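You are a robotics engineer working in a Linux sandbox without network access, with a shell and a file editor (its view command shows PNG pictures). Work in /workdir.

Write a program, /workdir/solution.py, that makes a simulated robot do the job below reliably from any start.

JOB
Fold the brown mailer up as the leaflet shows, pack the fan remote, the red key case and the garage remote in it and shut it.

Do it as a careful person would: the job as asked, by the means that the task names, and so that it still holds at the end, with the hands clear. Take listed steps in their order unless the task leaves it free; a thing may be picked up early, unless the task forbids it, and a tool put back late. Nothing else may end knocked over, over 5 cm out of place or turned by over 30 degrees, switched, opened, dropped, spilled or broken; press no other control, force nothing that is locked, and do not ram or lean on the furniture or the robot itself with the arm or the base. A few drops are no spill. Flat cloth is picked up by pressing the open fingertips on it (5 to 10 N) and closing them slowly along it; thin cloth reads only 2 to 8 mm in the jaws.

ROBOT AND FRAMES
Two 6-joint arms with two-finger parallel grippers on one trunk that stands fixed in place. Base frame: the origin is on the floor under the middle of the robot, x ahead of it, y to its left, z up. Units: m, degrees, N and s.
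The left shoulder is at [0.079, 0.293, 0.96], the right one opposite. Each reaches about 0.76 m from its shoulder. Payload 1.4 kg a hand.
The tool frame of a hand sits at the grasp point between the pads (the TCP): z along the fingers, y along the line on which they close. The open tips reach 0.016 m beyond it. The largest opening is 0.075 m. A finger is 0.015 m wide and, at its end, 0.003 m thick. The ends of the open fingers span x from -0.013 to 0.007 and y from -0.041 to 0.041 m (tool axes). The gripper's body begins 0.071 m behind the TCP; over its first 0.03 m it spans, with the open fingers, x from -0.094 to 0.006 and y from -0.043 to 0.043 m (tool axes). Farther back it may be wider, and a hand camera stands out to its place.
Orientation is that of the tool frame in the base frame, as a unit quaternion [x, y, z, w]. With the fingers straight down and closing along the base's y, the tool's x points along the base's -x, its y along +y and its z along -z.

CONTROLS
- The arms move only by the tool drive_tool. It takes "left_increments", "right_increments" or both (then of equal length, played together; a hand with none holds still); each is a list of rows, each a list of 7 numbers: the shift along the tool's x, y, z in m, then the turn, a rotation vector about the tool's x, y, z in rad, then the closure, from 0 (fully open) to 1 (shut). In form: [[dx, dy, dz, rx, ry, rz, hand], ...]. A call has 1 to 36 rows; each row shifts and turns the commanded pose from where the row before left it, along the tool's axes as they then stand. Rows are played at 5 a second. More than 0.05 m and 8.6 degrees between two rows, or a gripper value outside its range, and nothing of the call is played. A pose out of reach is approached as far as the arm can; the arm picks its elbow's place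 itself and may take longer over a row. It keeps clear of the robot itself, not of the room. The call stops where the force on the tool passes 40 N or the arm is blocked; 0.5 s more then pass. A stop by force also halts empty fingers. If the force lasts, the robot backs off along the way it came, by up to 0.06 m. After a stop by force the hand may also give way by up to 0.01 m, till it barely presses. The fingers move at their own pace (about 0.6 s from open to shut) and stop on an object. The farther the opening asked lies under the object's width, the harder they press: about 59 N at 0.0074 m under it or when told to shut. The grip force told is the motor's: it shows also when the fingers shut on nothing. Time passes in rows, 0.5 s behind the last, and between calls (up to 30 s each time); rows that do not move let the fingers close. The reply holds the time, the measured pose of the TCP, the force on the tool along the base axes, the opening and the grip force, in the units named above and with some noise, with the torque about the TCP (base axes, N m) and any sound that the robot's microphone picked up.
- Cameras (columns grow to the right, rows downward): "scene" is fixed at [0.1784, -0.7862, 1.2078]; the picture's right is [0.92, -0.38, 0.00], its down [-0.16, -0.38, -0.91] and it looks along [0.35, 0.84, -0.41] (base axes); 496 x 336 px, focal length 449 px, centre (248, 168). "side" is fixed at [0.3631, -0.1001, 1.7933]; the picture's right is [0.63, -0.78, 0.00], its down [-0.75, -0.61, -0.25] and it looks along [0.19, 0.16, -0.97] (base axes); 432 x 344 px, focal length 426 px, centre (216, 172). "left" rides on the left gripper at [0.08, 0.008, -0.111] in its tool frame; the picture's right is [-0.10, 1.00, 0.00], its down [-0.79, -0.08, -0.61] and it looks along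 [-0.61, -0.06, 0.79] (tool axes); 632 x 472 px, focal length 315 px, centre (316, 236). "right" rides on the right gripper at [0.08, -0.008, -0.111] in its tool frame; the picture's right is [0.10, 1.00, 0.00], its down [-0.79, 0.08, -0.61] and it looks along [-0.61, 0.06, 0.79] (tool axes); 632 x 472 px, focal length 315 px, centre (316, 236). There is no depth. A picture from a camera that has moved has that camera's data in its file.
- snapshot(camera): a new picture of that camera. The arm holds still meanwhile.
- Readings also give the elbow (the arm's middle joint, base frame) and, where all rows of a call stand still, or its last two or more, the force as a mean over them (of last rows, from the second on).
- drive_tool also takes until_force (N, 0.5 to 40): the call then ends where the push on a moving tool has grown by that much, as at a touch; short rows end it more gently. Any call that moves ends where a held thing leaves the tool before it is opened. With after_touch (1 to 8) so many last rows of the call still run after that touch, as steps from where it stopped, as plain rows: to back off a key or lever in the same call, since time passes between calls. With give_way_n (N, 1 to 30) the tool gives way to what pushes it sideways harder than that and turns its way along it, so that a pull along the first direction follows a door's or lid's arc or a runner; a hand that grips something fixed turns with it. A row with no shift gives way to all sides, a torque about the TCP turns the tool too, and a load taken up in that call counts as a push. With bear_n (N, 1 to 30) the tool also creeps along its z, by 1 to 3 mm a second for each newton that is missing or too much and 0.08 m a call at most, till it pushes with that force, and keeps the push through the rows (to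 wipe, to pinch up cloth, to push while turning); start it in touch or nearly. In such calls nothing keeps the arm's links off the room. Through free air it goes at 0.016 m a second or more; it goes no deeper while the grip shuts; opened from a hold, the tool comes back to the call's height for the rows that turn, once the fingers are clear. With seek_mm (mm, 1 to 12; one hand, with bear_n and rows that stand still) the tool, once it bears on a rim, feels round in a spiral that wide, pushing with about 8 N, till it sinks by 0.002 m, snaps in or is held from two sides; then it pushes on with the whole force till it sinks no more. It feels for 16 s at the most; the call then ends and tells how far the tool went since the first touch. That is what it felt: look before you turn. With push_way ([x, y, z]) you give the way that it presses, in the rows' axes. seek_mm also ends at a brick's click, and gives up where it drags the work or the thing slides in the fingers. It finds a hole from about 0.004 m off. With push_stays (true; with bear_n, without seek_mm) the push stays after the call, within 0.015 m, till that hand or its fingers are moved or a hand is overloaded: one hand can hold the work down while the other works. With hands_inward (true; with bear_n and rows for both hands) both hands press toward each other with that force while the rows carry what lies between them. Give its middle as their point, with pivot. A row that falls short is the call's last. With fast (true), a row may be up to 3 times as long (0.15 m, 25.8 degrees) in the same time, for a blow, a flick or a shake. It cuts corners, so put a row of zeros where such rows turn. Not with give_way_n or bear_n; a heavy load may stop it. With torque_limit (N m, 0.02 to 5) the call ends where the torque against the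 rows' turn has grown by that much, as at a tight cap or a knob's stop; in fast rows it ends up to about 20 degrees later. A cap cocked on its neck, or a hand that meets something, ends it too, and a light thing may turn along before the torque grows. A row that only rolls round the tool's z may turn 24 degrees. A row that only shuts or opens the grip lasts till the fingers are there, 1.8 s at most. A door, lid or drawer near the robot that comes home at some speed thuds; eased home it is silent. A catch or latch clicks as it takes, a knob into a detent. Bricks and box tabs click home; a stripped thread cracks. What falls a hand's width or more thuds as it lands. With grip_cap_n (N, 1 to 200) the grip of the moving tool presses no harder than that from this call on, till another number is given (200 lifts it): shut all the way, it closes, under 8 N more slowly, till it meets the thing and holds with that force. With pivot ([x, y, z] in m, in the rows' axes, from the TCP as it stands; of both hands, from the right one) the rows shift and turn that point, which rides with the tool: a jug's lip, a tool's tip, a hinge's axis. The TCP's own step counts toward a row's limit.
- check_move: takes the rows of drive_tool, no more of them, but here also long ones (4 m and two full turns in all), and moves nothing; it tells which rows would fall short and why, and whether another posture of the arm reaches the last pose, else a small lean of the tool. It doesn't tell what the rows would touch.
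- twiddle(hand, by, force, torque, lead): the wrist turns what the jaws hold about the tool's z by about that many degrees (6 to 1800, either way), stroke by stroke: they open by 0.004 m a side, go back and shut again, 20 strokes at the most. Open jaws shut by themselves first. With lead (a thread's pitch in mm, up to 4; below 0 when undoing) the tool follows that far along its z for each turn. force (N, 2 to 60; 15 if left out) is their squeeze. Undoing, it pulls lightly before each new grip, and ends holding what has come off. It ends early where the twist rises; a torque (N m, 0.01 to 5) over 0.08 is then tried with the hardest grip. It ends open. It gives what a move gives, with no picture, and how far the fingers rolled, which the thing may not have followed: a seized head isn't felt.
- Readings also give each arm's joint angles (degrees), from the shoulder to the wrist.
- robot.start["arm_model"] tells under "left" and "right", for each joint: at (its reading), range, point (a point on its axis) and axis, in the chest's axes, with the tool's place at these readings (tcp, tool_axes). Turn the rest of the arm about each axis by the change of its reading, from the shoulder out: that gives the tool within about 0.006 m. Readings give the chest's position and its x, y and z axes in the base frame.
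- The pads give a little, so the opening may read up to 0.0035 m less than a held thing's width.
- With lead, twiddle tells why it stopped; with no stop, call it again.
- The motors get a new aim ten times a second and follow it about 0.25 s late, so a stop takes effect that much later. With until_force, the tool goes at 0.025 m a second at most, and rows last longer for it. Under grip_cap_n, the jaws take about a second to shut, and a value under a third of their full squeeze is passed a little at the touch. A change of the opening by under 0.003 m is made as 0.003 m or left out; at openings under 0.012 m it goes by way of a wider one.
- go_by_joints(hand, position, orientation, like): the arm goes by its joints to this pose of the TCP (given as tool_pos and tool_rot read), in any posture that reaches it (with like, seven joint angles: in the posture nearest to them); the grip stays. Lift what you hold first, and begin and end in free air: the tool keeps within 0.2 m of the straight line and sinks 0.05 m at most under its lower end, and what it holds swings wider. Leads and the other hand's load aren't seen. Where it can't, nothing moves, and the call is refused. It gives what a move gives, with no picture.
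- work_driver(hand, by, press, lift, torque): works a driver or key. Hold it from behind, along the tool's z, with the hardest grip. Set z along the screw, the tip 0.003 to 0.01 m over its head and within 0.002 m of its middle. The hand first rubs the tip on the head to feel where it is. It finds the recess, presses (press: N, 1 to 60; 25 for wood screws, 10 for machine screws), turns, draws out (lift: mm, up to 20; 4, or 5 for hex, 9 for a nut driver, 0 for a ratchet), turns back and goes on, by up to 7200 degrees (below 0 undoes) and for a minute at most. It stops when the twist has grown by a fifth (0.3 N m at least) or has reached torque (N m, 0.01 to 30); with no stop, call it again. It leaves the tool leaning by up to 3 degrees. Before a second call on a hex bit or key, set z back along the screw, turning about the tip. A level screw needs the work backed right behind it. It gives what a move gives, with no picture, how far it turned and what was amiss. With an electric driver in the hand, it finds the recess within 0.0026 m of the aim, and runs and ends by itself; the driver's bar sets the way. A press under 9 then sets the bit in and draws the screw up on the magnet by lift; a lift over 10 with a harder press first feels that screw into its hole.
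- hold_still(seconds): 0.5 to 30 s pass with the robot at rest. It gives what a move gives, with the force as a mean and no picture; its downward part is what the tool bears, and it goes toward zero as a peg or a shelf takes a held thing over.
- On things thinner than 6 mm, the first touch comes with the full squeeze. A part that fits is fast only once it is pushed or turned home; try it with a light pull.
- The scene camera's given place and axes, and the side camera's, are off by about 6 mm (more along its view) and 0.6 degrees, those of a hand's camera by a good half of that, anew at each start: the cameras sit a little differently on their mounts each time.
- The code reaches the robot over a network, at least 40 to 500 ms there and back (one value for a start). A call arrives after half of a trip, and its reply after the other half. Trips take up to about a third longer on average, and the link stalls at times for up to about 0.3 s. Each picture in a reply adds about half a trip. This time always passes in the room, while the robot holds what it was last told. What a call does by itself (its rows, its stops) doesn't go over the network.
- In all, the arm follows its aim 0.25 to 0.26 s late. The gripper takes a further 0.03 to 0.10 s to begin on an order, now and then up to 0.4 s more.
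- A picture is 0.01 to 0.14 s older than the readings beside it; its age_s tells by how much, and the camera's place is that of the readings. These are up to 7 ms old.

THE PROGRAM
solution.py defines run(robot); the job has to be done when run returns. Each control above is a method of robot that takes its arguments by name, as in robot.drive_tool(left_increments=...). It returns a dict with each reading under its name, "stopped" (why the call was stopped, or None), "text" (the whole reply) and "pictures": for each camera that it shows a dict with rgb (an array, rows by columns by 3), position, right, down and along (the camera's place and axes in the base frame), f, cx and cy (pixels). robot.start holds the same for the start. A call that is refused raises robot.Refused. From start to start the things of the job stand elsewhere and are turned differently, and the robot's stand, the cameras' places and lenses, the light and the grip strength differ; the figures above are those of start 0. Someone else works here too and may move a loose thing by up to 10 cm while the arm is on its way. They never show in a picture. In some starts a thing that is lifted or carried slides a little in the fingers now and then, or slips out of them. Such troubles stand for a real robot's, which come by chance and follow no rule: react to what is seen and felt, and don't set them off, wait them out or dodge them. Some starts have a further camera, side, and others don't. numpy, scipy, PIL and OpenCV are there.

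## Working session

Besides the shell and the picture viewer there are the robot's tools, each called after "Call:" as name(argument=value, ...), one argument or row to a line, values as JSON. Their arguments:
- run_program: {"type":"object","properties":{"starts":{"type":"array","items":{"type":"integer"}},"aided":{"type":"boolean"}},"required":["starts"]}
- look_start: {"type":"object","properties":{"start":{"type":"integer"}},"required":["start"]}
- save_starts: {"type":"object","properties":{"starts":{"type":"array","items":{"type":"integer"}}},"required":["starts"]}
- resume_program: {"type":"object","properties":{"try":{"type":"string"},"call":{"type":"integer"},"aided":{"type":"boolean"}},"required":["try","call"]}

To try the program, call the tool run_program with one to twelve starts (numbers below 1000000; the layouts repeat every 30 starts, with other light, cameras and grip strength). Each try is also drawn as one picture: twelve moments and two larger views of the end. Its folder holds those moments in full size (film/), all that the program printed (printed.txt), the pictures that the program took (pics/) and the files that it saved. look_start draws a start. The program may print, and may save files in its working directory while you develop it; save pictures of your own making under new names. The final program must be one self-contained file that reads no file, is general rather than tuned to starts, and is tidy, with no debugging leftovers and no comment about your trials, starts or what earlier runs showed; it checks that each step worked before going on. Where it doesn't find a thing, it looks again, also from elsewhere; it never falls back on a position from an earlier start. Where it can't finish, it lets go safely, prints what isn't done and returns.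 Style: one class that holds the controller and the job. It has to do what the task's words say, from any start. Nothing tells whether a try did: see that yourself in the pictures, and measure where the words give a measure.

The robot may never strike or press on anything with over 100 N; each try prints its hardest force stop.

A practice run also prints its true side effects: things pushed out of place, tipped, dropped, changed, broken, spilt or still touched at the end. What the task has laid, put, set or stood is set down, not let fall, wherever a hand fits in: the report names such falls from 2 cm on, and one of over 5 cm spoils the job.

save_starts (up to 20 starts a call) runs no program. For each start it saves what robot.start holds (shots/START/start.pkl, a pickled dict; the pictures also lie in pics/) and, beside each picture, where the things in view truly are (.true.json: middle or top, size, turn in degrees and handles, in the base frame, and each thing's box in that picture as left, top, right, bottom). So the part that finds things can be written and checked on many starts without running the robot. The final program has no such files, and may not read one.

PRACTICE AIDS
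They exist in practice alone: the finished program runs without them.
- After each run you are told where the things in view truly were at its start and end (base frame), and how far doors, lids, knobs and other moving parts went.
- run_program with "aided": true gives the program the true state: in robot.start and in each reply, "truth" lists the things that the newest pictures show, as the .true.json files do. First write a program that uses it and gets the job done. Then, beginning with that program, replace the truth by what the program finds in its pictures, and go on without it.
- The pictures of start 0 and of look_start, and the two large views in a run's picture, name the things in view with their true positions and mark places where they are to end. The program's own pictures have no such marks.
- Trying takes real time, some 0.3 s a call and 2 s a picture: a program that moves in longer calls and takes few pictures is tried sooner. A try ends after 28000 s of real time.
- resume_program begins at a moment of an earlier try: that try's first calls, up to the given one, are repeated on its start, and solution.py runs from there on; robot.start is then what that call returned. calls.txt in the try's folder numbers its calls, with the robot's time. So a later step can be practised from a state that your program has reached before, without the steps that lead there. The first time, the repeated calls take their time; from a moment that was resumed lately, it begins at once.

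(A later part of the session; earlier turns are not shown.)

Call:
run_program(
  starts=[0,3,12,15,23,26,27,30],
  aided=true,
)

```text
start 0: the program ran to its end; ended at 1225 s after 708 calls; force stops 0; side effects: none; picture: runs/106_start0/film.png
truly, at the start (base frame, m): brown mailer middle [0.464, 0.022, 0.741], turned -70.0 degrees; fan remote middle [0.676, 0.229, 0.748], turned -110.0 degrees; brown mailer inside top [0.467, 0.024, 0.743], turned -70.0 degrees; red key case middle [0.539, -0.32, 0.748], turned 126.0 degrees; garage remote middle [0.455, 0.303, 0.748], turned 173.0 degrees; brown mailer left wall top middle [0.41, 0.173, 0.741], turned to 0.0 degrees (shut 90.0, open 0.0); brown mailer left inner wall middle [0.398, 0.205, 0.741], turned to 0.0 degrees (shut 90.0, open 0.0); brown mailer left front ear middle [0.34, 0.101, 0.741], turned to -0.0 degrees (shut 90.0, open 0.0); brown mailer left outer wall middle [0.421, 0.14, 0.741], turned to -0.0 degrees (shut 90.0, open 0.0); brown mailer left back ear middle [0.508, 0.162, 0.741], turned to 0.0 degrees (shut 90.0, open 0.0); brown mailer front wall middle [0.379, -0.008, 0.741], turned to 0.0 degrees (shut 90.0, open 0.0); brown mailer back wall middle [0.549, 0.053, 0.741], turned to -0.0 degrees (shut 90.0, open 0.0); brown mailer right front ear middle [0.419, -0.117, 0.741], turned to -0.0 degrees (shut 90.0, open 0.0); brown mailer left lid wing middle [0.597, 0.183, 0.741], turned to 0.0 degrees (shut 90.0, open 0.0); brown mailer lid middle [0.633, 0.083, 0.741], turned to -0.0 degrees (shut 90.0, open 0.0); brown mailer right outer wall middle [0.506, -0.095, 0.741], turned to -0.0 degrees (shut 90.0, open 0.0)
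truly, at the end (base frame, m): brown mailer middle [0.404, -0.006, 0.741], turned -93.0 degrees; fan remote middle [0.42, 0.045, 0.751], turned -93.0 degrees; brown mailer inside top [0.408, -0.006, 0.743], turned -93.0 degrees; red key case middle [0.406, -0.059, 0.751], turned 89.0 degrees; brown mailer right wall top middle [0.4, -0.096, 0.805], turned to 90.3 degrees (shut 90.0, open 0.0); brown mailer left wall top middle [0.409, 0.084, 0.805], turned to 89.6 degrees (shut 90.0, open 0.0); brown mailer right front ear middle [0.367, -0.094, 0.772], turned to 89.5 degrees (shut 90.0, open 0.0); brown mailer left front ear middle [0.376, 0.086, 0.772], turned to 89.5 degrees (shut 90.0, open 0.0); brown mailer right outer wall middle [0.4, -0.099, 0.773], turned to 89.6 degrees (shut 90.0, open 0.0); brown mailer right lid wing middle [0.401, -0.088, 0.779], turned to 89.1 degrees (shut 90.0, open 0.0); brown mailer right inner wall middle [0.4, -0.092, 0.773], turned to 89.1 degrees (shut 90.0, open 0.0); brown mailer left outer wall middle [0.409, 0.088, 0.773], turned to 89.6 degrees (shut 90.0, open 0.0); brown mailer left lid wing middle [0.409, 0.076, 0.779], turned to 90.9 degrees (shut 90.0, open 0.0); brown mailer left inner wall middle [0.409, 0.08, 0.774], turned to 89.8 degrees (shut 90.0, open 0.0); brown mailer right back ear middle [0.432, -0.098, 0.771], turned to 89.5 degrees (shut 90.0, open 0.0); brown mailer left back ear middle [0.441, 0.082, 0.771], turned to 89.5 degrees (shut 90.0, open 0.0)
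truly, parts that move: brown mailer left wall top turns from 90 (shut) to 0 (open) degrees: 0 at the start, -1.4 to 94.1 on the way, 89.6 at the end; brown mailer left inner wall turns from 90 (shut) to 0 (open) degrees: 0 at the start, 0 to 134.9 on the way, 89.8 at the end; brown mailer left front ear turns from 90 (shut) to 0 (open) degrees: -0 at the start, -0 to 171.9 on the way, 89.5 at the end; brown mailer left outer wall turns from 90 (shut) to 0 (open) degrees: -0 at the start, -0.1 to 96.7 on the way, 89.6 at the end; brown mailer left back ear turns from 90 (shut) to 0 (open) degrees: 0 at the start, 0 to 154.8 on the way, 89.5 at the end; brown mailer front wall turns from 90 (shut) to 0 (open) degrees: 0 at the start, 0 to 106.7 on the way, 89.2 at the end; brown mailer back wall turns from 90 (shut) to 0 (open) degrees: -0 at the start, -0 to 112.3 on the way, 91.2 at the end; brown mailer right front ear turns from 90 (shut) to 0 (open) degrees: -0 at the start, -0 to 167.3 on the way, 89.5 at the end
ok drag:2 lift_back:2 lift_front:2 | last [('shut_lid',)]

start 3: the program ran to its end; ended at 1361 s after 713 calls; force stops 0; side effects: none; picture: runs/106_start3/film.png
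truly, at the start (base frame, m): brown mailer middle [0.422, -0.046, 0.741], turned -88.0 degrees; fan remote middle [0.529, 0.18, 0.748], turned -78.0 degrees; brown mailer inside top [0.426, -0.046, 0.743], turned -88.0 degrees; red key case middle [0.342, -0.4, 0.748], turned 69.0 degrees; garage remote middle [0.316, 0.246, 0.748], turned 164.0 degrees; brown mailer right front ear middle [0.337, -0.165, 0.741], turned to -0.0 degrees (shut 90.0, open 0.0); brown mailer front wall middle [0.332, -0.049, 0.741], turned to 0.0 degrees (shut 90.0, open 0.0); brown mailer left front ear middle [0.328, 0.067, 0.741], turned to -0.0 degrees (shut 90.0, open 0.0); brown mailer right outer wall middle [0.427, -0.171, 0.741], turned to -0.0 degrees (shut 90.0, open 0.0); brown mailer right wall top middle [0.428, -0.206, 0.741], turned to 0.0 degrees (shut 90.0, open 0.0); brown mailer left wall top middle [0.416, 0.114, 0.741], turned to 0.0 degrees (shut 90.0, open 0.0); brown mailer left outer wall middle [0.417, 0.079, 0.741], turned to -0.0 degrees (shut 90.0, open 0.0); brown mailer left inner wall middle [0.415, 0.148, 0.741], turned to 0.0 degrees (shut 90.0, open 0.0); brown mailer right inner wall middle [0.429, -0.24, 0.741], turned to 0.0 degrees (shut 90.0, open 0.0); brown mailer right back ear middle [0.515, -0.159, 0.741], turned to 0.0 degrees (shut 90.0, open 0.0); brown mailer back wall middle [0.513, -0.042, 0.741], turned to -0.0 degrees (shut 90.0, open 0.0)
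truly, at the end (base frame, m): brown mailer middle [0.411, -0.028, 0.741], turned -89.0 degrees; fan remote middle [0.421, 0.025, 0.751], turned -90.0 degrees; brown mailer inside top [0.415, -0.027, 0.743], turned -89.0 degrees; red key case middle [0.411, -0.027, 0.751], turned 92.0 degrees; garage remote middle [0.42, -0.027, 0.768], turned -90.0 degrees; brown mailer right wall top middle [0.413, -0.118, 0.804], turned to 90.4 degrees (shut 90.0, open 0.0); brown mailer right front ear middle [0.38, -0.118, 0.772], turned to 89.5 degrees (shut 90.0, open 0.0); brown mailer right outer wall middle [0.413, -0.121, 0.773], turned to 89.6 degrees (shut 90.0, open 0.0); brown mailer right lid wing middle [0.414, -0.11, 0.779], turned to 89.1 degrees (shut 90.0, open 0.0); brown mailer left wall top middle [0.408, 0.063, 0.805], turned to 90.0 degrees (shut 90.0, open 0.0); brown mailer right inner wall middle [0.413, -0.114, 0.773], turned to 88.9 degrees (shut 90.0, open 0.0); brown mailer left front ear middle [0.375, 0.062, 0.772], turned to 89.5 degrees (shut 90.0, open 0.0); brown mailer right back ear middle [0.445, -0.117, 0.771], turned to 89.5 degrees (shut 90.0, open 0.0); brown mailer left outer wall middle [0.408, 0.066, 0.773], turned to 89.6 degrees (shut 90.0, open 0.0); brown mailer left lid wing middle [0.409, 0.054, 0.779], turned to 90.3 degrees (shut 90.0, open 0.0); brown mailer left inner wall middle [0.409, 0.059, 0.774], turned to 89.4 degrees (shut 90.0, open 0.0)
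truly, parts that move: brown mailer right front ear turns from 90 (shut) to 0 (open) degrees: -0 at the start, -0 to 157.1 on the way, 89.5 at the end; brown mailer front wall turns from 90 (shut) to 0 (open) degrees: 0 at the start, 0 to 103.8 on the way, 89.2 at the end; brown mailer left front ear turns from 90 (shut) to 0 (open) degrees: -0 at the start, -0 to 172 on the way, 89.5 at the end; brown mailer right outer wall turns from 90 (shut) to 0 (open) degrees: -0 at the start, -0.1 to 96.5 on the way, 89.6 at the end; brown mailer right wall top turns from 90 (shut) to 0 (open) degrees: 0 at the start, -1.2 to 94.1 on the way, 90.4 at the end; brown mailer left wall top turns from 90 (shut) to 0 (open) degrees: 0 at the start, -1.1 to 94.1 on the way, 90 at the end; brown mailer left outer wall turns from 90 (shut) to 0 (open) degrees: -0 at the start, -0.1 to 96.8 on the way, 89.6 at the end; brown mailer left inner wall turns from 90 (shut) to 0 (open) degrees: 0 at the start, 0 to 137 on the way, 89.4 at the end
ok lift_back:2 lift_front:2 packred:2 | last [('shut_lid',)]

start 12: the program ran to its end; ended at 1694 s after 822 calls; force stops 0; side effects: none; picture: runs/106_start12/film.png
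truly, at the start (base frame, m): brown mailer middle [0.441, -0.063, 0.741], turned -179.0 degrees; fan remote middle [0.345, 0.188, 0.748], turned 146.0 degrees; brown mailer inside top [0.441, -0.067, 0.743], turned -179.0 degrees; red key case middle [0.285, -0.38, 0.748], turned -51.0 degrees; garage remote middle [0.392, 0.319, 0.748], turned -47.0 degrees; brown mailer right back ear middle [0.327, -0.155, 0.741], turned to 0.0 degrees (shut 90.0, open 0.0); brown mailer right wall top middle [0.281, -0.067, 0.741], turned to 0.0 degrees (shut 90.0, open 0.0); brown mailer right outer wall middle [0.316, -0.066, 0.741], turned to -0.0 degrees (shut 90.0, open 0.0); brown mailer right inner wall middle [0.247, -0.067, 0.741], turned to 0.0 degrees (shut 90.0, open 0.0); brown mailer right lid wing middle [0.34, -0.245, 0.741], turned to 0.0 degrees (shut 90.0, open 0.0); brown mailer right front ear middle [0.323, 0.024, 0.741], turned to -0.0 degrees (shut 90.0, open 0.0); brown mailer back wall middle [0.443, -0.153, 0.741], turned to -0.0 degrees (shut 90.0, open 0.0); brown mailer lid middle [0.446, -0.242, 0.741], turned to -0.0 degrees (shut 90.0, open 0.0); brown mailer front wall middle [0.439, 0.027, 0.741], turned to 0.0 degrees (shut 90.0, open 0.0); brown mailer tuck flap middle [0.448, -0.327, 0.741], turned to -0.0 degrees (shut 90.0, open 0.0); brown mailer left back ear middle [0.56, -0.149, 0.741], turned to 0.0 degrees (shut 90.0, open 0.0)
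truly, at the end (base frame, m): brown mailer middle [0.431, -0.017, 0.741], turned -80.0 degrees; fan remote middle [0.481, 0.284, 0.748], turned 59.0 degrees; brown mailer inside top [0.435, -0.016, 0.743], turned -80.0 degrees; red key case middle [0.285, -0.38, 0.748], turned -51.0 degrees; garage remote middle [0.392, 0.319, 0.748], turned -47.0 degrees; brown mailer left inner wall middle [0.403, 0.148, 0.808], turned to 20.6 degrees (shut 90.0, open 0.0); brown mailer left wall top middle [0.406, 0.129, 0.78], turned to 1.2 degrees (shut 90.0, open 0.0); brown mailer right front ear middle [0.393, -0.113, 0.781], turned to 92.5 degrees (shut 90.0, open 0.0); brown mailer right inner wall middle [0.449, -0.119, 0.815], turned to 72.4 degrees (shut 90.0, open 0.0); brown mailer right wall top middle [0.453, -0.145, 0.796], turned to 23.2 degrees (shut 90.0, open 0.0); brown mailer left outer wall middle [0.411, 0.101, 0.76], turned to 35.4 degrees (shut 90.0, open 0.0); brown mailer left front ear middle [0.363, 0.058, 0.781], turned to 100.8 degrees (shut 90.0, open 0.0); brown mailer right outer wall middle [0.45, -0.127, 0.767], turned to 54.7 degrees (shut 90.0, open 0.0); brown mailer left back ear middle [0.465, 0.085, 0.78], turned to 79.2 degrees (shut 90.0, open 0.0); brown mailer left lid wing middle [0.529, 0.107, 0.847], turned to 0.1 degrees (shut 90.0, open 0.0); brown mailer front wall middle [0.356, -0.03, 0.767], turned to 56.0 degrees (shut 90.0, open 0.0)
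truly, parts that move: brown mailer right back ear turns from 90 (shut) to 0 (open) degrees: 0 at the start, 0 to 155.4 on the way, 90.6 at the end; brown mailer right wall top turns from 90 (shut) to 0 (open) degrees: 0 at the start, -2.6 to 69.4 on the way, 23.2 at the end; brown mailer right outer wall turns from 90 (shut) to 0 (open) degrees: -0 at the start, -1.9 to 97.1 on the way, 54.7 at the end; brown mailer right inner wall turns from 90 (shut) to 0 (open) degrees: 0 at the start, 0 to 130.5 on the way, 72.4 at the end; brown mailer right lid wing turns from 90 (shut) to 0 (open) degrees: 0 at the start, -2.8 to 8.4 on the way, -1.3 at the end; brown mailer right front ear turns from 90 (shut) to 0 (open) degrees: -0 at the start, -0 to 158.6 on the way, 92.5 at the end; brown mailer back wall turns from 90 (shut) to 0 (open) degrees: -0 at the start, -0 to 114.4 on the way, 61.1 at the end; brown mailer lid turns from 90 (shut) to 0 (open) degrees: -0 at the start, -1.5 to -0 on the way, -0.2 at the end
until drag:6 lift_back:4 lift_front:2 lift_side-1:2 lift_side1:2 roll_side-1:6 | last [('shift',)]

start 15: the program ran to its end; ended at 1516 s after 776 calls; force stops 0; side effects: none; picture: runs/106_start15/film.png
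truly, at the start (base frame, m): brown mailer middle [0.423, -0.064, 0.741], turned -56.0 degrees; fan remote middle [0.561, 0.229, 0.748], turned -71.0 degrees; brown mailer inside top [0.426, -0.062, 0.743], turned -56.0 degrees; red key case middle [0.42, -0.401, 0.748], turned 1.0 degrees; garage remote middle [0.377, 0.295, 0.748], turned -164.0 degrees; brown mailer right front ear middle [0.414, -0.21, 0.741], turned to -0.0 degrees (shut 90.0, open 0.0); brown mailer front wall middle [0.348, -0.114, 0.741], turned to 0.0 degrees (shut 90.0, open 0.0); brown mailer left inner wall middle [0.315, 0.097, 0.741], turned to 0.0 degrees (shut 90.0, open 0.0); brown mailer left wall top middle [0.334, 0.069, 0.741], turned to 0.0 degrees (shut 90.0, open 0.0); brown mailer left outer wall middle [0.353, 0.04, 0.741], turned to -0.0 degrees (shut 90.0, open 0.0); brown mailer right outer wall middle [0.493, -0.168, 0.741], turned to -0.0 degrees (shut 90.0, open 0.0); brown mailer left back ear middle [0.432, 0.082, 0.741], turned to 0.0 degrees (shut 90.0, open 0.0); brown mailer right wall top middle [0.513, -0.197, 0.741], turned to 0.0 degrees (shut 90.0, open 0.0); brown mailer left front ear middle [0.284, -0.017, 0.741], turned to -0.0 degrees (shut 90.0, open 0.0); brown mailer right inner wall middle [0.532, -0.225, 0.741], turned to 0.0 degrees (shut 90.0, open 0.0); brown mailer left lid wing middle [0.514, 0.124, 0.741], turned to 0.0 degrees (shut 90.0, open 0.0)
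truly, at the end (base frame, m): brown mailer middle [0.41, -0.029, 0.741], turned -89.0 degrees; fan remote middle [0.419, 0.025, 0.751], turned -91.0 degrees; brown mailer inside top [0.414, -0.029, 0.743], turned -89.0 degrees; red key case middle [0.415, -0.08, 0.751], turned -88.0 degrees; brown mailer right wall top middle [0.411, -0.119, 0.805], turned to 90.2 degrees (shut 90.0, open 0.0); brown mailer left wall top middle [0.408, 0.061, 0.805], turned to 88.2 degrees (shut 90.0, open 0.0); brown mailer left front ear middle [0.375, 0.061, 0.772], turned to 89.6 degrees (shut 90.0, open 0.0); brown mailer right outer wall middle [0.411, -0.122, 0.773], turned to 89.6 degrees (shut 90.0, open 0.0); brown mailer left outer wall middle [0.408, 0.065, 0.773], turned to 89.6 degrees (shut 90.0, open 0.0); brown mailer right lid wing middle [0.411, -0.111, 0.779], turned to 89.1 degrees (shut 90.0, open 0.0); brown mailer right inner wall middle [0.411, -0.115, 0.773], turned to 89.2 degrees (shut 90.0, open 0.0); brown mailer left lid wing middle [0.409, 0.053, 0.779], turned to 90.5 degrees (shut 90.0, open 0.0); brown mailer left inner wall middle [0.408, 0.058, 0.774], turned to 91.2 degrees (shut 90.0, open 0.0); brown mailer right back ear middle [0.443, -0.118, 0.771], turned to 89.5 degrees (shut 90.0, open 0.0); brown mailer left back ear middle [0.44, 0.062, 0.771], turned to 89.5 degrees (shut 90.0, open 0.0); brown mailer lid middle [0.41, -0.029, 0.802], turned to 91.1 degrees (shut 90.0, open 0.0)
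truly, parts that move: brown mailer right front ear turns from 90 (shut) to 0 (open) degrees: -0 at the start, -0 to 159.8 on the way, 89.5 at the end; brown mailer front wall turns from 90 (shut) to 0 (open) degrees: 0 at the start, 0 to 107 on the way, 89.2 at the end; brown mailer left inner wall turns from 90 (shut) to 0 (open) degrees: 0 at the start, 0 to 136.5 on the way, 91.2 at the end; brown mailer left wall top turns from 90 (shut) to 0 (open) degrees: 0 at the start, -1.3 to 94.1 on the way, 88.2 at the end; brown mailer left outer wall turns from 90 (shut) to 0 (open) degrees: -0 at the start, -0.1 to 94 on the way, 89.6 at the end; brown mailer right outer wall turns from 90 (shut) to 0 (open) degrees: -0 at the start, -0.2 to 95.9 on the way, 89.6 at the end; brown mailer left back ear turns from 90 (shut) to 0 (open) degrees: 0 at the start, 0 to 153.6 on the way, 89.5 at the end; brown mailer right wall top turns from 90 (shut) to 0 (open) degrees: 0 at the start, -1.3 to 94.2 on the way, 90.2 at the end
ok drag:2 lift_back:2 lift_front:2 roll_side-1:2 packred:2 crease_flap:2 | last [('shut_lid',)]

start 23: the program ran to its end; ended at 1222 s after 729 calls; force stops 0; side effects: none; picture: runs/106_start23/film.png
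truly, at the start (base frame, m): brown mailer middle [0.328, -0.022, 0.741], turned -85.0 degrees; fan remote middle [0.474, 0.376, 0.748], turned -97.0 degrees; brown mailer inside top [0.332, -0.021, 0.743], turned -85.0 degrees; red key case middle [0.285, -0.339, 0.748], turned -145.0 degrees; garage remote middle [0.281, 0.281, 0.748], turned 52.0 degrees; brown mailer front wall middle [0.238, -0.03, 0.741], turned to 0.0 degrees (shut 90.0, open 0.0); brown mailer left inner wall middle [0.311, 0.172, 0.741], turned to 0.0 degrees (shut 90.0, open 0.0); brown mailer right front ear middle [0.249, -0.145, 0.741], turned to -0.0 degrees (shut 90.0, open 0.0); brown mailer left wall top middle [0.314, 0.138, 0.741], turned to 0.0 degrees (shut 90.0, open 0.0); brown mailer right outer wall middle [0.339, -0.146, 0.741], turned to -0.0 degrees (shut 90.0, open 0.0); brown mailer left outer wall middle [0.317, 0.103, 0.741], turned to -0.0 degrees (shut 90.0, open 0.0); brown mailer right wall top middle [0.342, -0.181, 0.741], turned to 0.0 degrees (shut 90.0, open 0.0); brown mailer left back ear middle [0.406, 0.102, 0.741], turned to 0.0 degrees (shut 90.0, open 0.0); brown mailer left front ear middle [0.229, 0.086, 0.741], turned to -0.0 degrees (shut 90.0, open 0.0); brown mailer right inner wall middle [0.345, -0.215, 0.741], turned to 0.0 degrees (shut 90.0, open 0.0); brown mailer back wall middle [0.418, -0.014, 0.741], turned to -0.0 degrees (shut 90.0, open 0.0)
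truly, at the end (base frame, m): brown mailer middle [0.394, -0.003, 0.741], turned -93.0 degrees; brown mailer inside top [0.398, -0.004, 0.743], turned -93.0 degrees; red key case middle [0.396, -0.055, 0.751], turned -93.0 degrees; garage remote middle [0.402, -0.002, 0.751], turned 85.0 degrees; brown mailer left wall top middle [0.399, 0.087, 0.805], turned to 90.4 degrees (shut 90.0, open 0.0); brown mailer right wall top middle [0.389, -0.093, 0.805], turned to 89.7 degrees (shut 90.0, open 0.0); brown mailer left front ear middle [0.366, 0.088, 0.772], turned to 89.6 degrees (shut 90.0, open 0.0); brown mailer right front ear middle [0.356, -0.091, 0.772], turned to 89.5 degrees (shut 90.0, open 0.0); brown mailer left outer wall middle [0.399, 0.09, 0.773], turned to 89.6 degrees (shut 90.0, open 0.0); brown mailer right outer wall middle [0.388, -0.097, 0.773], turned to 89.6 degrees (shut 90.0, open 0.0); brown mailer left lid wing middle [0.399, 0.079, 0.779], turned to 89.1 degrees (shut 90.0, open 0.0); brown mailer left inner wall middle [0.399, 0.083, 0.773], turned to 89.0 degrees (shut 90.0, open 0.0); brown mailer right lid wing middle [0.39, -0.085, 0.779], turned to 89.5 degrees (shut 90.0, open 0.0); brown mailer right inner wall middle [0.389, -0.09, 0.774], turned to 89.6 degrees (shut 90.0, open 0.0); brown mailer left back ear middle [0.431, 0.085, 0.771], turned to 89.5 degrees (shut 90.0, open 0.0); brown mailer lid middle [0.394, -0.003, 0.802], turned to 91.1 degrees (shut 90.0, open 0.0)
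truly, parts that move: brown mailer front wall turns from 90 (shut) to 0 (open) degrees: 0 at the start, 0 to 102.8 on the way, 89.2 at the end; brown mailer left inner wall turns from 90 (shut) to 0 (open) degrees: 0 at the start, 0 to 135.7 on the way, 89 at the end; brown mailer right front ear turns from 90 (shut) to 0 (open) degrees: -0 at the start, -0 to 166.1 on the way, 89.5 at the end; brown mailer left wall top turns from 90 (shut) to 0 (open) degrees: 0 at the start, -1.1 to 94.1 on the way, 90.4 at the end; brown mailer right outer wall turns from 90 (shut) to 0 (open) degrees: -0 at the start, -1.3 to 97.3 on the way, 89.6 at the end; brown mailer left outer wall turns from 90 (shut) to 0 (open) degrees: -0 at the start, -0.1 to 96.7 on the way, 89.6 at the end; brown mailer right wall top turns from 90 (shut) to 0 (open) degrees: 0 at the start, -4.8 to 94.1 on the way, 89.7 at the end; brown mailer left back ear turns from 90 (shut) to 0 (open) degrees: 0 at the start, 0 to 155 on the way, 89.5 at the end
ok drag:2 lift_back:2 lift_front:2 roll_side-1:2 packgar:2 | last [('shut_lid',)]

start 26: the program ran to its end; ended at 1572 s after 846 calls; force stops 0; side effects: none; picture: runs/106_start26/film.png
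truly, at the start (base frame, m): brown mailer middle [0.459, 0.017, 0.741], turned -96.0 degrees; fan remote middle [0.595, 0.283, 0.748], turned 73.0 degrees; brown mailer inside top [0.463, 0.017, 0.743], turned -96.0 degrees; red key case middle [0.685, -0.278, 0.748], turned -153.0 degrees; garage remote middle [0.657, 0.203, 0.748], turned 99.0 degrees; brown mailer right front ear middle [0.359, -0.09, 0.741], turned to -0.0 degrees (shut 90.0, open 0.0); brown mailer right outer wall middle [0.447, -0.107, 0.741], turned to -0.0 degrees (shut 90.0, open 0.0); brown mailer right wall top middle [0.444, -0.142, 0.741], turned to 0.0 degrees (shut 90.0, open 0.0); brown mailer front wall middle [0.37, 0.026, 0.741], turned to 0.0 degrees (shut 90.0, open 0.0); brown mailer right inner wall middle [0.44, -0.176, 0.741], turned to 0.0 degrees (shut 90.0, open 0.0); brown mailer right back ear middle [0.537, -0.107, 0.741], turned to 0.0 degrees (shut 90.0, open 0.0); brown mailer left front ear middle [0.382, 0.142, 0.741], turned to -0.0 degrees (shut 90.0, open 0.0); brown mailer back wall middle [0.55, 0.009, 0.741], turned to -0.0 degrees (shut 90.0, open 0.0); brown mailer left outer wall middle [0.472, 0.142, 0.741], turned to -0.0 degrees (shut 90.0, open 0.0); brown mailer right lid wing middle [0.628, -0.105, 0.741], turned to 0.0 degrees (shut 90.0, open 0.0); brown mailer left wall top middle [0.475, 0.176, 0.741], turned to 0.0 degrees (shut 90.0, open 0.0)
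truly, at the end (base frame, m): brown mailer middle [0.514, 0.051, 0.741], turned -83.0 degrees; fan remote middle [0.498, 0.106, 0.751], turned 99.0 degrees; brown mailer inside top [0.518, 0.051, 0.743], turned -83.0 degrees; red key case middle [0.52, 0.0, 0.751], turned -83.0 degrees; garage remote middle [0.515, 0.055, 0.751], turned 96.0 degrees; brown mailer left lid wing middle [0.5, 0.132, 0.818], turned to 88.8 degrees (shut 90.0, open 0.0); brown mailer left wall top middle [0.503, 0.14, 0.805], turned to 86.2 degrees (shut 90.0, open 0.0); brown mailer left front ear middle [0.471, 0.136, 0.771], turned to 89.5 degrees (shut 90.0, open 0.0); brown mailer left outer wall middle [0.502, 0.144, 0.773], turned to 89.6 degrees (shut 90.0, open 0.0); brown mailer left inner wall middle [0.503, 0.137, 0.774], turned to 93.2 degrees (shut 90.0, open 0.0); brown mailer tuck flap middle [0.449, 0.043, 0.863], turned to 46.0 degrees (shut 90.0, open 0.0); brown mailer left back ear middle [0.535, 0.144, 0.771], turned to 89.5 degrees (shut 90.0, open 0.0); brown mailer right front ear middle [0.493, -0.042, 0.771], turned to 89.5 degrees (shut 90.0, open 0.0); brown mailer right lid wing middle [0.52, -0.031, 0.818], turned to 90.2 degrees (shut 90.0, open 0.0); brown mailer right wall top middle [0.525, -0.039, 0.805], turned to 89.7 degrees (shut 90.0, open 0.0); brown mailer lid middle [0.524, 0.052, 0.837], turned to 54.9 degrees (shut 90.0, open 0.0)
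truly, parts that move: brown mailer right front ear turns from 90 (shut) to 0 (open) degrees: -0 at the start, -0 to 162.2 on the way, 89.5 at the end; brown mailer right outer wall turns from 90 (shut) to 0 (open) degrees: -0 at the start, -0.1 to 94.7 on the way, 89.6 at the end; brown mailer right wall top turns from 90 (shut) to 0 (open) degrees: 0 at the start, -1.5 to 94.1 on the way, 89.7 at the end; brown mailer front wall turns from 90 (shut) to 0 (open) degrees: 0 at the start, 0 to 105.8 on the way, 90.9 at the end; brown mailer right inner wall turns from 90 (shut) to 0 (open) degrees: 0 at the start, 0 to 136.7 on the way, 89.7 at the end; brown mailer right back ear turns from 90 (shut) to 0 (open) degrees: 0 at the start, 0 to 152.1 on the way, 89.5 at the end; brown mailer left front ear turns from 90 (shut) to 0 (open) degrees: -0 at the start, -0 to 172 on the way, 89.5 at the end; brown mailer back wall turns from 90 (shut) to 0 (open) degrees: -0 at the start, -0 to 111 on the way, 89.9 at the end
RuntimeError('shut_lid did not succeed') lift_back:2 packred:2 crease_wing-1:2 crease_flap:3 shut_lid:6 | last [('shut_lid',)]

start 27: the program ran to its end; ended at 1577 s after 893 calls; force stops 0; side effects: none; picture: runs/106_start27/film.png
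truly, at the start (base frame, m): brown mailer middle [0.402, 0.173, 0.741], turned -119.0 degrees; fan remote middle [0.585, 0.322, 0.748], turned 4.0 degrees; brown mailer inside top [0.406, 0.171, 0.743], turned -119.0 degrees; red key case middle [0.379, -0.214, 0.748], turned 9.0 degrees; garage remote middle [0.311, 0.407, 0.748], turned 123.0 degrees; brown mailer right inner wall middle [0.308, 0.003, 0.741], turned to 0.0 degrees (shut 90.0, open 0.0); brown mailer right wall top middle [0.325, 0.033, 0.741], turned to 0.0 degrees (shut 90.0, open 0.0); brown mailer right outer wall middle [0.342, 0.063, 0.741], turned to -0.0 degrees (shut 90.0, open 0.0); brown mailer right front ear middle [0.268, 0.114, 0.741], turned to -0.0 degrees (shut 90.0, open 0.0); brown mailer right back ear middle [0.424, 0.028, 0.741], turned to 0.0 degrees (shut 90.0, open 0.0); brown mailer front wall middle [0.323, 0.216, 0.741], turned to 0.0 degrees (shut 90.0, open 0.0); brown mailer left front ear middle [0.38, 0.318, 0.741], turned to -0.0 degrees (shut 90.0, open 0.0); brown mailer right lid wing middle [0.509, -0.006, 0.741], turned to 0.0 degrees (shut 90.0, open 0.0); brown mailer left outer wall middle [0.462, 0.282, 0.741], turned to -0.0 degrees (shut 90.0, open 0.0); brown mailer back wall middle [0.481, 0.129, 0.741], turned to -0.0 degrees (shut 90.0, open 0.0); brown mailer left wall top middle [0.479, 0.313, 0.741], turned to 0.0 degrees (shut 90.0, open 0.0)
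truly, at the end (base frame, m): brown mailer middle [0.421, -0.015, 0.741], turned -89.0 degrees; fan remote middle [0.429, 0.026, 0.751], turned 90.0 degrees; red key case middle [0.437, -0.071, 0.751], turned -85.0 degrees; garage remote middle [0.425, -0.02, 0.751], turned 91.0 degrees; brown mailer right wall top middle [0.423, -0.105, 0.805], turned to 89.8 degrees (shut 90.0, open 0.0); brown mailer left wall top middle [0.419, 0.075, 0.805], turned to 86.6 degrees (shut 90.0, open 0.0); brown mailer right front ear middle [0.39, -0.106, 0.772], turned to 89.5 degrees (shut 90.0, open 0.0); brown mailer left front ear middle [0.386, 0.074, 0.772], turned to 89.5 degrees (shut 90.0, open 0.0); brown mailer right outer wall middle [0.423, -0.108, 0.773], turned to 89.6 degrees (shut 90.0, open 0.0); brown mailer right lid wing middle [0.423, -0.097, 0.779], turned to 89.1 degrees (shut 90.0, open 0.0); brown mailer left outer wall middle [0.419, 0.079, 0.773], turned to 89.6 degrees (shut 90.0, open 0.0); brown mailer right inner wall middle [0.423, -0.101, 0.774], turned to 89.5 degrees (shut 90.0, open 0.0); brown mailer left lid wing middle [0.42, 0.067, 0.779], turned to 89.1 degrees (shut 90.0, open 0.0); brown mailer left inner wall middle [0.419, 0.071, 0.774], turned to 92.7 degrees (shut 90.0, open 0.0); brown mailer left back ear middle [0.451, 0.076, 0.771], turned to 89.5 degrees (shut 90.0, open 0.0); brown mailer lid middle [0.421, -0.015, 0.802], turned to 91.1 degrees (shut 90.0, open 0.0)
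truly, parts that move: brown mailer right inner wall turns from 90 (shut) to 0 (open) degrees: 0 at the start, 0 to 136 on the way, 89.5 at the end; brown mailer right wall top turns from 90 (shut) to 0 (open) degrees: 0 at the start, -2.3 to 94.1 on the way, 89.8 at the end; brown mailer right outer wall turns from 90 (shut) to 0 (open) degrees: -0 at the start, -0 to 95.1 on the way, 89.6 at the end; brown mailer right front ear turns from 90 (shut) to 0 (open) degrees: -0 at the start, -0 to 161.6 on the way, 89.5 at the end; brown mailer right back ear turns from 90 (shut) to 0 (open) degrees: 0 at the start, 0 to 153.6 on the way, 90.2 at the end; brown mailer front wall turns from 90 (shut) to 0 (open) degrees: 0 at the start, 0 to 105.8 on the way, 89.2 at the end; brown mailer left front ear turns from 90 (shut) to 0 (open) degrees: -0 at the start, -0 to 171.3 on the way, 89.5 at the end; brown mailer right lid wing turns from 90 (shut) to 0 (open) degrees: 0 at the start, -0.7 to 146.2 on the way, 89.1 at the end
ok drag:2 lift_back:2 lift_front:2 packfan:2 tidyred:2 shift:2 packgar:2 crease_wing-1:2 crease_flap:2 | last [('shut_lid',)]

start 30: the program ran to its end; ended at 394 s after 271 calls; force stops 0; side effects: parcel on the floor; picture: runs/106_start30/film.png
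truly, at the start (base frame, m): brown mailer middle [0.464, 0.022, 0.741], turned -70.0 degrees; fan remote middle [0.676, 0.229, 0.748], turned -110.0 degrees; brown mailer inside top [0.467, 0.024, 0.743], turned -70.0 degrees; red key case middle [0.539, -0.32, 0.748], turned 126.0 degrees; garage remote middle [0.455, 0.303, 0.748], turned 173.0 degrees; brown mailer right front ear middle [0.419, -0.117, 0.741], turned to -0.0 degrees (shut 90.0, open 0.0); brown mailer front wall middle [0.379, -0.008, 0.741], turned to 0.0 degrees (shut 90.0, open 0.0); brown mailer right outer wall middle [0.506, -0.095, 0.741], turned to -0.0 degrees (shut 90.0, open 0.0); brown mailer right wall top middle [0.518, -0.128, 0.741], turned to 0.0 degrees (shut 90.0, open 0.0); brown mailer left front ear middle [0.34, 0.101, 0.741], turned to -0.0 degrees (shut 90.0, open 0.0); brown mailer right inner wall middle [0.53, -0.16, 0.741], turned to 0.0 degrees (shut 90.0, open 0.0); brown mailer left outer wall middle [0.421, 0.14, 0.741], turned to -0.0 degrees (shut 90.0, open 0.0); brown mailer right back ear middle [0.587, -0.057, 0.741], turned to 0.0 degrees (shut 90.0, open 0.0); brown mailer back wall middle [0.549, 0.053, 0.741], turned to -0.0 degrees (shut 90.0, open 0.0); brown mailer left wall top middle [0.41, 0.173, 0.741], turned to 0.0 degrees (shut 90.0, open 0.0); brown mailer left inner wall middle [0.398, 0.205, 0.741], turned to 0.0 degrees (shut 90.0, open 0.0)
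truly, at the end (base frame, m): brown mailer middle [0.441, 0.164, 0.002], turned -125.0 degrees; fan remote middle [0.676, 0.229, 0.748], turned -110.0 degrees; brown mailer inside top [0.445, 0.162, 0.003], turned -125.0 degrees; red key case middle [0.539, -0.32, 0.748], turned 126.0 degrees; garage remote middle [0.476, 0.301, 0.748], turned -120.0 degrees; pod dome middle [0.56, -0.48, 0.756], turned -90.0 degrees; herb garden deck middle [0.45, -0.595, 0.755], turned -90.0 degrees; pod dome middle [0.56, -0.552, 0.756], turned -90.0 degrees; pod dome middle [0.632, -0.48, 0.756], turned -90.0 degrees; pod dome middle [0.56, -0.624, 0.756], turned -90.0 degrees; pod dome middle [0.632, -0.552, 0.756], turned -90.0 degrees
truly, parts that move: brown mailer right front ear turns from 90 (shut) to 0 (open) degrees: -0 at the start, -0 to -0 on the way, -0 at the end; brown mailer front wall turns from 90 (shut) to 0 (open) degrees: 0 at the start, 0 to 0 on the way, -0 at the end; brown mailer right outer wall turns from 90 (shut) to 0 (open) degrees: -0 at the start, -0.6 to 1.3 on the way, -0 at the end; brown mailer right wall top turns from 90 (shut) to 0 (open) degrees: 0 at the start, -0.1 to 0.5 on the way, 0.4 at the end; brown mailer left front ear turns from 90 (shut) to 0 (open) degrees: -0 at the start, -0 to -0 on the way, -0 at the end; brown mailer right inner wall turns from 90 (shut) to 0 (open) degrees: 0 at the start, 0 to 0 on the way, -0 at the end; brown mailer left outer wall turns from 90 (shut) to 0 (open) degrees: -0 at the start, -0 to 0.3 on the way, 0 at the end; brown mailer right back ear turns from 90 (shut) to 0 (open) degrees: 0 at the start, 0 to 19.4 on the way, 5.4 at the end
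RuntimeError('the mailer was lost from sight') drag:2 lift_back:4 | last [('lift_front',)]
```

```bash
cd /workdir && cp old/c15b/solution_run102.py solution.py; for f in runs/106_start*/trace.txt; do echo "${f:5:11} $(grep -h ' edge' $f) | $(grep -h 'lid 58' $f | head -1| sed 's/.*push/p/; s/tilt.*//') | $(grep -h 'lid 66' $f | head -1| sed 's/.*: //; s/tilt.*//') | $(grep -h 'lies\|== .* tidy' $f | sed -E 's/.*lies//; s/.*tidy.*/T/; s/ +/ /g' | tr -d '\n')"; done
```

```text
106_start0/   38 edge 350.0 far 855.0 best 420 handy 408 | p 2.3 w 26.6: LID61 TF129  d[-6.  1.] 0  | LID71 TF128  d[-6.  1.] 0  |  [-13 51 18]T [44 47 18] [ 3 -49 18] [ 8 2 18]
106_start12   46 edge 205.0 far 705.0 best 412 handy 412 |  |  | 
106_start15   38 edge 265.0 far 770.0 best 415 handy 415 | p 2.0 w 27.8: LID61 TF128  d[-8.  2.] -1  | LID70 TF127  d[-5.  2.] -1  |  [-12 53 18]T [ 9 48 18] [ 3 -46 18] [12 4 18]
106_start23   38 edge 195.0 far 690.0 best 392 handy 392 | p 1.7 w 27.3: LID62 TF120  d[-7.  2.] 0  | LID72 TF119  d[-4.  3.] 0  |  [-2 56 18] [ 9 -44 18] [13 7 18]
106_start26   38 edge 320.0 far 825.0 best 391 handy 391 | p 0.7 w 28.0: LID67  d[24.  1.] 5  | LID73  d[26.  1.] 5  |  [ 0 58 18] [ 7 -41 18] [10 9 18]
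106_start27   38 edge 240.0 far 725.0 best 397 handy 397 | p 2.2 w 26.7: LID62 TF119  d[-2. -0.] -0  | LID71 TF118 RW89  d[-2. -0.] -0  |  [-11 61 18]T [41 47 18] [-18 -46 18]T [-18 -45 18]T [-18 -46 18] [ 2 14 18]
106_start3/   38 edge 250.0 far 730.0 best 407 handy 407 | p 2.1 w 26.6: LID61 TF131  d[-5. -0.] -0  | LID72 TF129  d[-5. -0.] -0  |  [-12 54 18]T [11 49 18] [ 0 2 18] [ 5 57 18]
106_start30   38 edge 340.0 far 850.0 best 411 handy 403 |  |  | 
```

```bash
cd /workdir; awk '/crease_wing -1/{f=1} f' runs/106_start26/trace.txt | cut -c1-165 | head -38; echo; head -8 runs/106_start30/trace.txt | tail -4; grep -A4 "== .* lift_front" runs/106_start30/trace.txt | cut -c1-150 | head;  grep -B1 "== .* lift_front" runs/106_start30/trace.txt | head -1
```

```text
== 22 crease_wing -1 call 576 t 1061.4 real 1102
  597 . [193] bent r tip[ 43 -76 130] e[2 1 4] r[ 0 -0 0] F[-2 -4 1] w2.5 g28 other[-3 -1 -2]: RW102  d[-1.  0.] 0 tilt 0
  602 . [194] wing 21.0: RW126  d[3. 5.] 3 tilt 1
  610 [195] t1132 q234 [394.  -2.] -1 LW89 *RW74 | err [ 0.4 -0.6] -0.5
== 23 crease_wing -1 call 611 t 1136.6 real 1204
  628 . [201] wing 17.9: RW153  d[-0.  2.] 0 tilt 0
  636 [202] t1179 q232 [393.  -1.] 0 LW89 *RW90 | err [-1.1 -0.6] 0.2
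== 24 crease_flap call 637 t 1184.2 real 1259
  641 ?[205] t1187 q198 [397.  -1.] -1 LW89 RW90 | err [ 2.8 -0.7] -1.2
  660 . [208] bent r tip[ 65 -41 187] e[ 1 -1 5] r[ 1 -1 -0] F[-1 -3 3] w2.5 g28 other[-1 -2 -1]: LID-10 TF87  d[2. 1.] 1 tilt 0
  WARN 662 UNREACH -8 ('right', array([ 29.,  52.,  26.,  88.,  59., -61.]))
  666 . [209] flap 31.9: LID4 TF98  d[2. 1.] 1 tilt 0
  675 [210] t1256 q281 [394.   1.] 1 *TF58 LW88(+4) RW90 | err [-1.1  1.2] -0.3
== 25 crease_flap call 676 t 1260.8 real 1362
  WARN 690 UNREACH -8 ('right', array([ 29.,  53.,  26.,  88.,  59., -62.]))
  694 . [216] flap 25.8: TF125  d[0. 4.] 0 tilt 0
  703 [217] t1306 q260 [393.   5.] 0 *TF74 LW88(+3) RW90 | err [-0.5  0.4] -0.4
== 26 crease_flap call 704 t 1310.6 real 1419
  708 ?[220] t1314 q227 [396.   3.] -1 TF74 LW88 RW90(-4) | err [ 2.4 -1.7] -1.9
  720 . [223] flap 23.8: TF138  d[0. 2.] 0 tilt 0
  729 [224] t1352 q250 [393.   7.] -0 *TF82 LW88 RW90 | err [-0.3  0.3] -1.2
== 27 shut_lid call 730 t 1356.1 real 1470
  WARN 731 UNREACH -17 ('right', array([ 31.,  53.,  26.,  88.,  58., -63.]))
  736 . lid 12 push 2.7 w 25.2
  737 . lid 24 push 4.7 w 28.0
  738 . lid 36 push 1.2 w 28.0
  739 . lid 48 push 0.8 w 28.0
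  741 . [229] lid 58 push 0.7 w 28.0: LID67  d[24.  1.] 5 tilt 0
  743 . [230] lid 66 push 0.8 w 28.0: LID73  d[26.  1.] 5 tilt 0
  744 . lid 72 push 0.8 w 28.0
  745 . lid 72 push 0.5 w 28.0
  749 . [231] pressed r tip[-96 -44 23] e[-42 -38 -46] r[-10  9 -1] F[-0 -1 1] w50.1 g0 other[-1 -1 -3]: LID47  d[33.  2.] 6 tilt 0
  755 [232] t1398 q287 [429.  10.] 5 *LID36 *TF83 LW89 RW90 | err [ 0.1 -1.2] -0.3
== 28 shut_lid call 756 t 1403.4 real 1519
  762 . lid 36 push -0.4 w 27.7
  763 . lid 48 push 0.0 w 27.7
  765 . [237] lid 58 push 0.2 w 27.4: LID65 TF89  d[10.  1.] 2 tilt 0
  767 . [238] lid 66 push 0.5 w 27.7: LID71 TF89  d[10.  1.] 2 tilt 0

  38 edge 340.0 far 850.0 best 411 handy 403
  38 box | err [-0.  0.] 0.0
  38 fan remote | err [3.2 1.4] 0.4
  38 red key case | err [1.5 0. ] -0.9
== 09 lift_front call 240 t 342.0 real 355
  ! 250 heard: thud, thud
  252 . [105] pinch w 43.8 inside -38.4 -> 43.4:   d[ 40. 172.] -34 tilt 0
  261 [106] t371 q-128 [234. 143.] -32 FW-6 BW80 LID3 TF1 LFE3 LBE1 RFE1 RBE6 RW1 | err [-213.4  -17.9] 2.3
  265 [109] t377 q24 [224. 170.] 179 FW21 BW61 LID-1 LFE2 LBE3 LI-1 RFE1 RBE6 RW1 | err [-223.2    9.2] 34.2
  239 [99] t338 q294 [405. -11.] -0 RBE5 ~BW59 | err [ 0.4 -0.9] 0.2
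```

```bash
cd /workdir && awk '/raise_side -1/{f=1} f' runs/106_start12/trace.txt | grep -v "\] press" | cut -c1-175 | head -48
```

```text
== 22 raise_side -1 call 502 t 1001.5 real 916
  514 . [196] side: RFE101 RBE101 RO97 RT8 RI33  d[1. 1.] 1 tilt 0
  521 [197] t1042 q441 [410. -12.] -2 FW48 LFE100 LBE90 LI15 RFE94 RBE92 *RO54 *RI22 | err [-1.  -0.1] -0.7
== 23 raise_side 1 call 522 t 1048.2 real 956
  536 . [203] side: LBE100 LO96 LT7 LI31  d[1. 0.] 1 tilt 0
  543 [204] t1091 q433 [410. -12.] -2 FW48 LFE100 LBE90 *LO54 *LI21 RFE94 RBE92 RO54 RI22 | err [-0.5 -0.5] -0.7
== 24 roll_side -1 call 544 t 1097.7 real 1000
  WARN 545 STOOD -4 right
  WARN 549 STOOD -2 right
  564 [210] t1131 q252 [406.  -7.] -1 *FW92 *BW83 LFE100 LBE88 LO53(-3) LI21 RI21 | err [-1.3  1. ] -0.6
  571 . [213] squeezed r tip[ 35 -88 22] e[ 3 5 -1] r[ 3 0 -1] F[-4 -8 8] w10.9 g42 other[ -7  8 -11]: RFE90 RO90 RT57 RI123  d[-2. -0.] 2 tilt 0
  STOP 573 stopped in row 3 (right hand): the held thing left the tool; the commanded pose is now the measured one
  595 . [222] squeezed r tip[ 28 -87 18] e[-4 6 -5] r[ 3 1 -1] F[-5 -8 7] w10.4 g40 other[ -7  7 -10]: RO90 RT61 RI118  d[-2.  1.] 2 tilt 0
  616 . [231] squeezed r tip[ 26 -86 18] e[-5 7 -5] r[ 4 2 -1] F[ -5 -11 10] w9.8 g57 other[ -6  9 -10]: RO90 RT62 RI117  d[-2.  2.] 2 tilt 0
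  STOP 635 stopped in row 6 (right hand): the held thing left the tool; the commanded pose is now the measured one
  644 [240] t1289 q381 [402.  -7.] -1 *FW60 LFE101 LBE90 LO53 LI21 *RFE90(+3) *RBE86(+3) *RO55 *RT39 *RI71 ~BW62 | err [-0.6  0.1] 0.1
== 25 roll_side -1 call 645 t 1297.8 real 1352
  661 [246] t1326 q238 [401. -11.] -1 *FW82(+3) *BW92 LFE100 LBE88 LO51 LI21 RI56(+5) | err [-0.7 -2.4] -0.6
  668 . [249] squeezed r tip[ 24 -94 14] e[-8 -1 -9] r[0 2 0] F[-1 -1 3] w58.6 g45 other[-3 0 -4]: RO62 RI86  d[3. 3.] 2 tilt 0
  675 [250] t1362 q379 [403.  -8.] 0 *FW59 LFE101 LBE88 LO50 LI21 *RFE90 *RBE89 *RO55 *RT30(-7) *RI73(+5) ~BW61 | err [-0.1 -0.5] -0.3
== 26 roll_side -1 call 676 t 1370.5 real 1458
  695 [256] t1402 q239 [404. -13.] 0 *FW87 *BW91 LFE101(-3) LBE86 LO37(-4) LI21 RI57(+17) | err [-0.1 -4.1] -0.2
  702 . [259] squeezed r tip[ 33 -74 34] e[ 1 19 11] r[ 4 -1 2] F[-10 -6 16] w60.0 g44 other[-1 3 -4]: LO24 RFE127 RO77 RT11 RI106  d[7. 5.] 4 tilt 0
  709 [260] t1438 q412 [410.  -8.] 3 *FW59 LFE101 LBE85 LO35 LI21 *RFE94 *RBE90 *RO55 *RT28(-10) *RI73(+9) ~BW61 | err [-0.2  0. ] 0.0
== 27 roll_side -1 call 710 t 1448.8 real 1568
  727 [266] t1478 q232 [409. -12.] 3 *FW88 *BW91 LFE101 LBE88 LO36 LI21 RI57(+20) | err [ 0.1 -2.2] -1.0
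  734 . [269] squeezed r tip[ 25 -95 14] e[-7 -2 -9] r[-0 2 1] F[-2 -3 3] w58.2 g45 other[-5 2 -5]: RO61 RT32 RI85  d[5. 4.] 3 tilt 0
  741 [270] t1514 q411 [413.  -8.] 6 *FW59 LFE101 LBE87 LO35 LI21 *RFE94 *RBE90 *RO55 *RT28(-8) *RI73(+7) ~BW61 | err [ 0.4 -0.1] -0.4
== 28 roll_side -1 call 742 t 1523.0 real 1670
  760 [276] t1554 q249 [413. -11.] 6 *FW88 *BW89 LFE101 LBE88 LO36(-5) LI21 RI57(+19) | err [ 0.2 -2.2] -0.2
  767 . [279] squeezed r tip[ 23 -93 12] e[ -9  0 -11] r[0 2 1] F[-3 -2 4] w59.0 g45 other[-3 4 -5]: LO36 RO63 RT29 RI89  d[7. 4.] 4 tilt 0
  774 [280] t1591 q422 [419.  -6.] 10 *FW59 LFE101 LBE86 LO36 LI21 *RFE92(+7) *RBE91 *RO55 *RT24(-8) *RI73(+7) ~BW61 | err [-0.3  0.4] -0.8
== 29 shift call 775 t 1602.1 real 1781
  791 [286] t1626 q400 [417. -13.] 1 FW58 LFE101 LBE86(-3) LO36 LI21 RFE92 RBE91 RO55 RT23(-9) RI73(+7) | err [-0.1 -0.3] -0.9
== 30 roll_side -1 call 792 t 1631.1 real 1804
  813 [292] t1667 q287 [436. -11.] 10 *FW59 *BW88 LFE95 LBE79(+7) LO24 LI21 RT23(-10) | err [ 0.5 -1.2] -0.7
roll_side: the front and back walls do not stand upright
  821 [295] t1686 q429 [434. -12.] 10 *FW56 LFE101 LBE79 LO35 LI21 *RFE92(+4) *RO55 *RT23(-5) *RI72(+4) ~BW61 ~RBE91 | err [0.2 0.6] -0.7
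== end call 822 t 1694.0 real 1874
```

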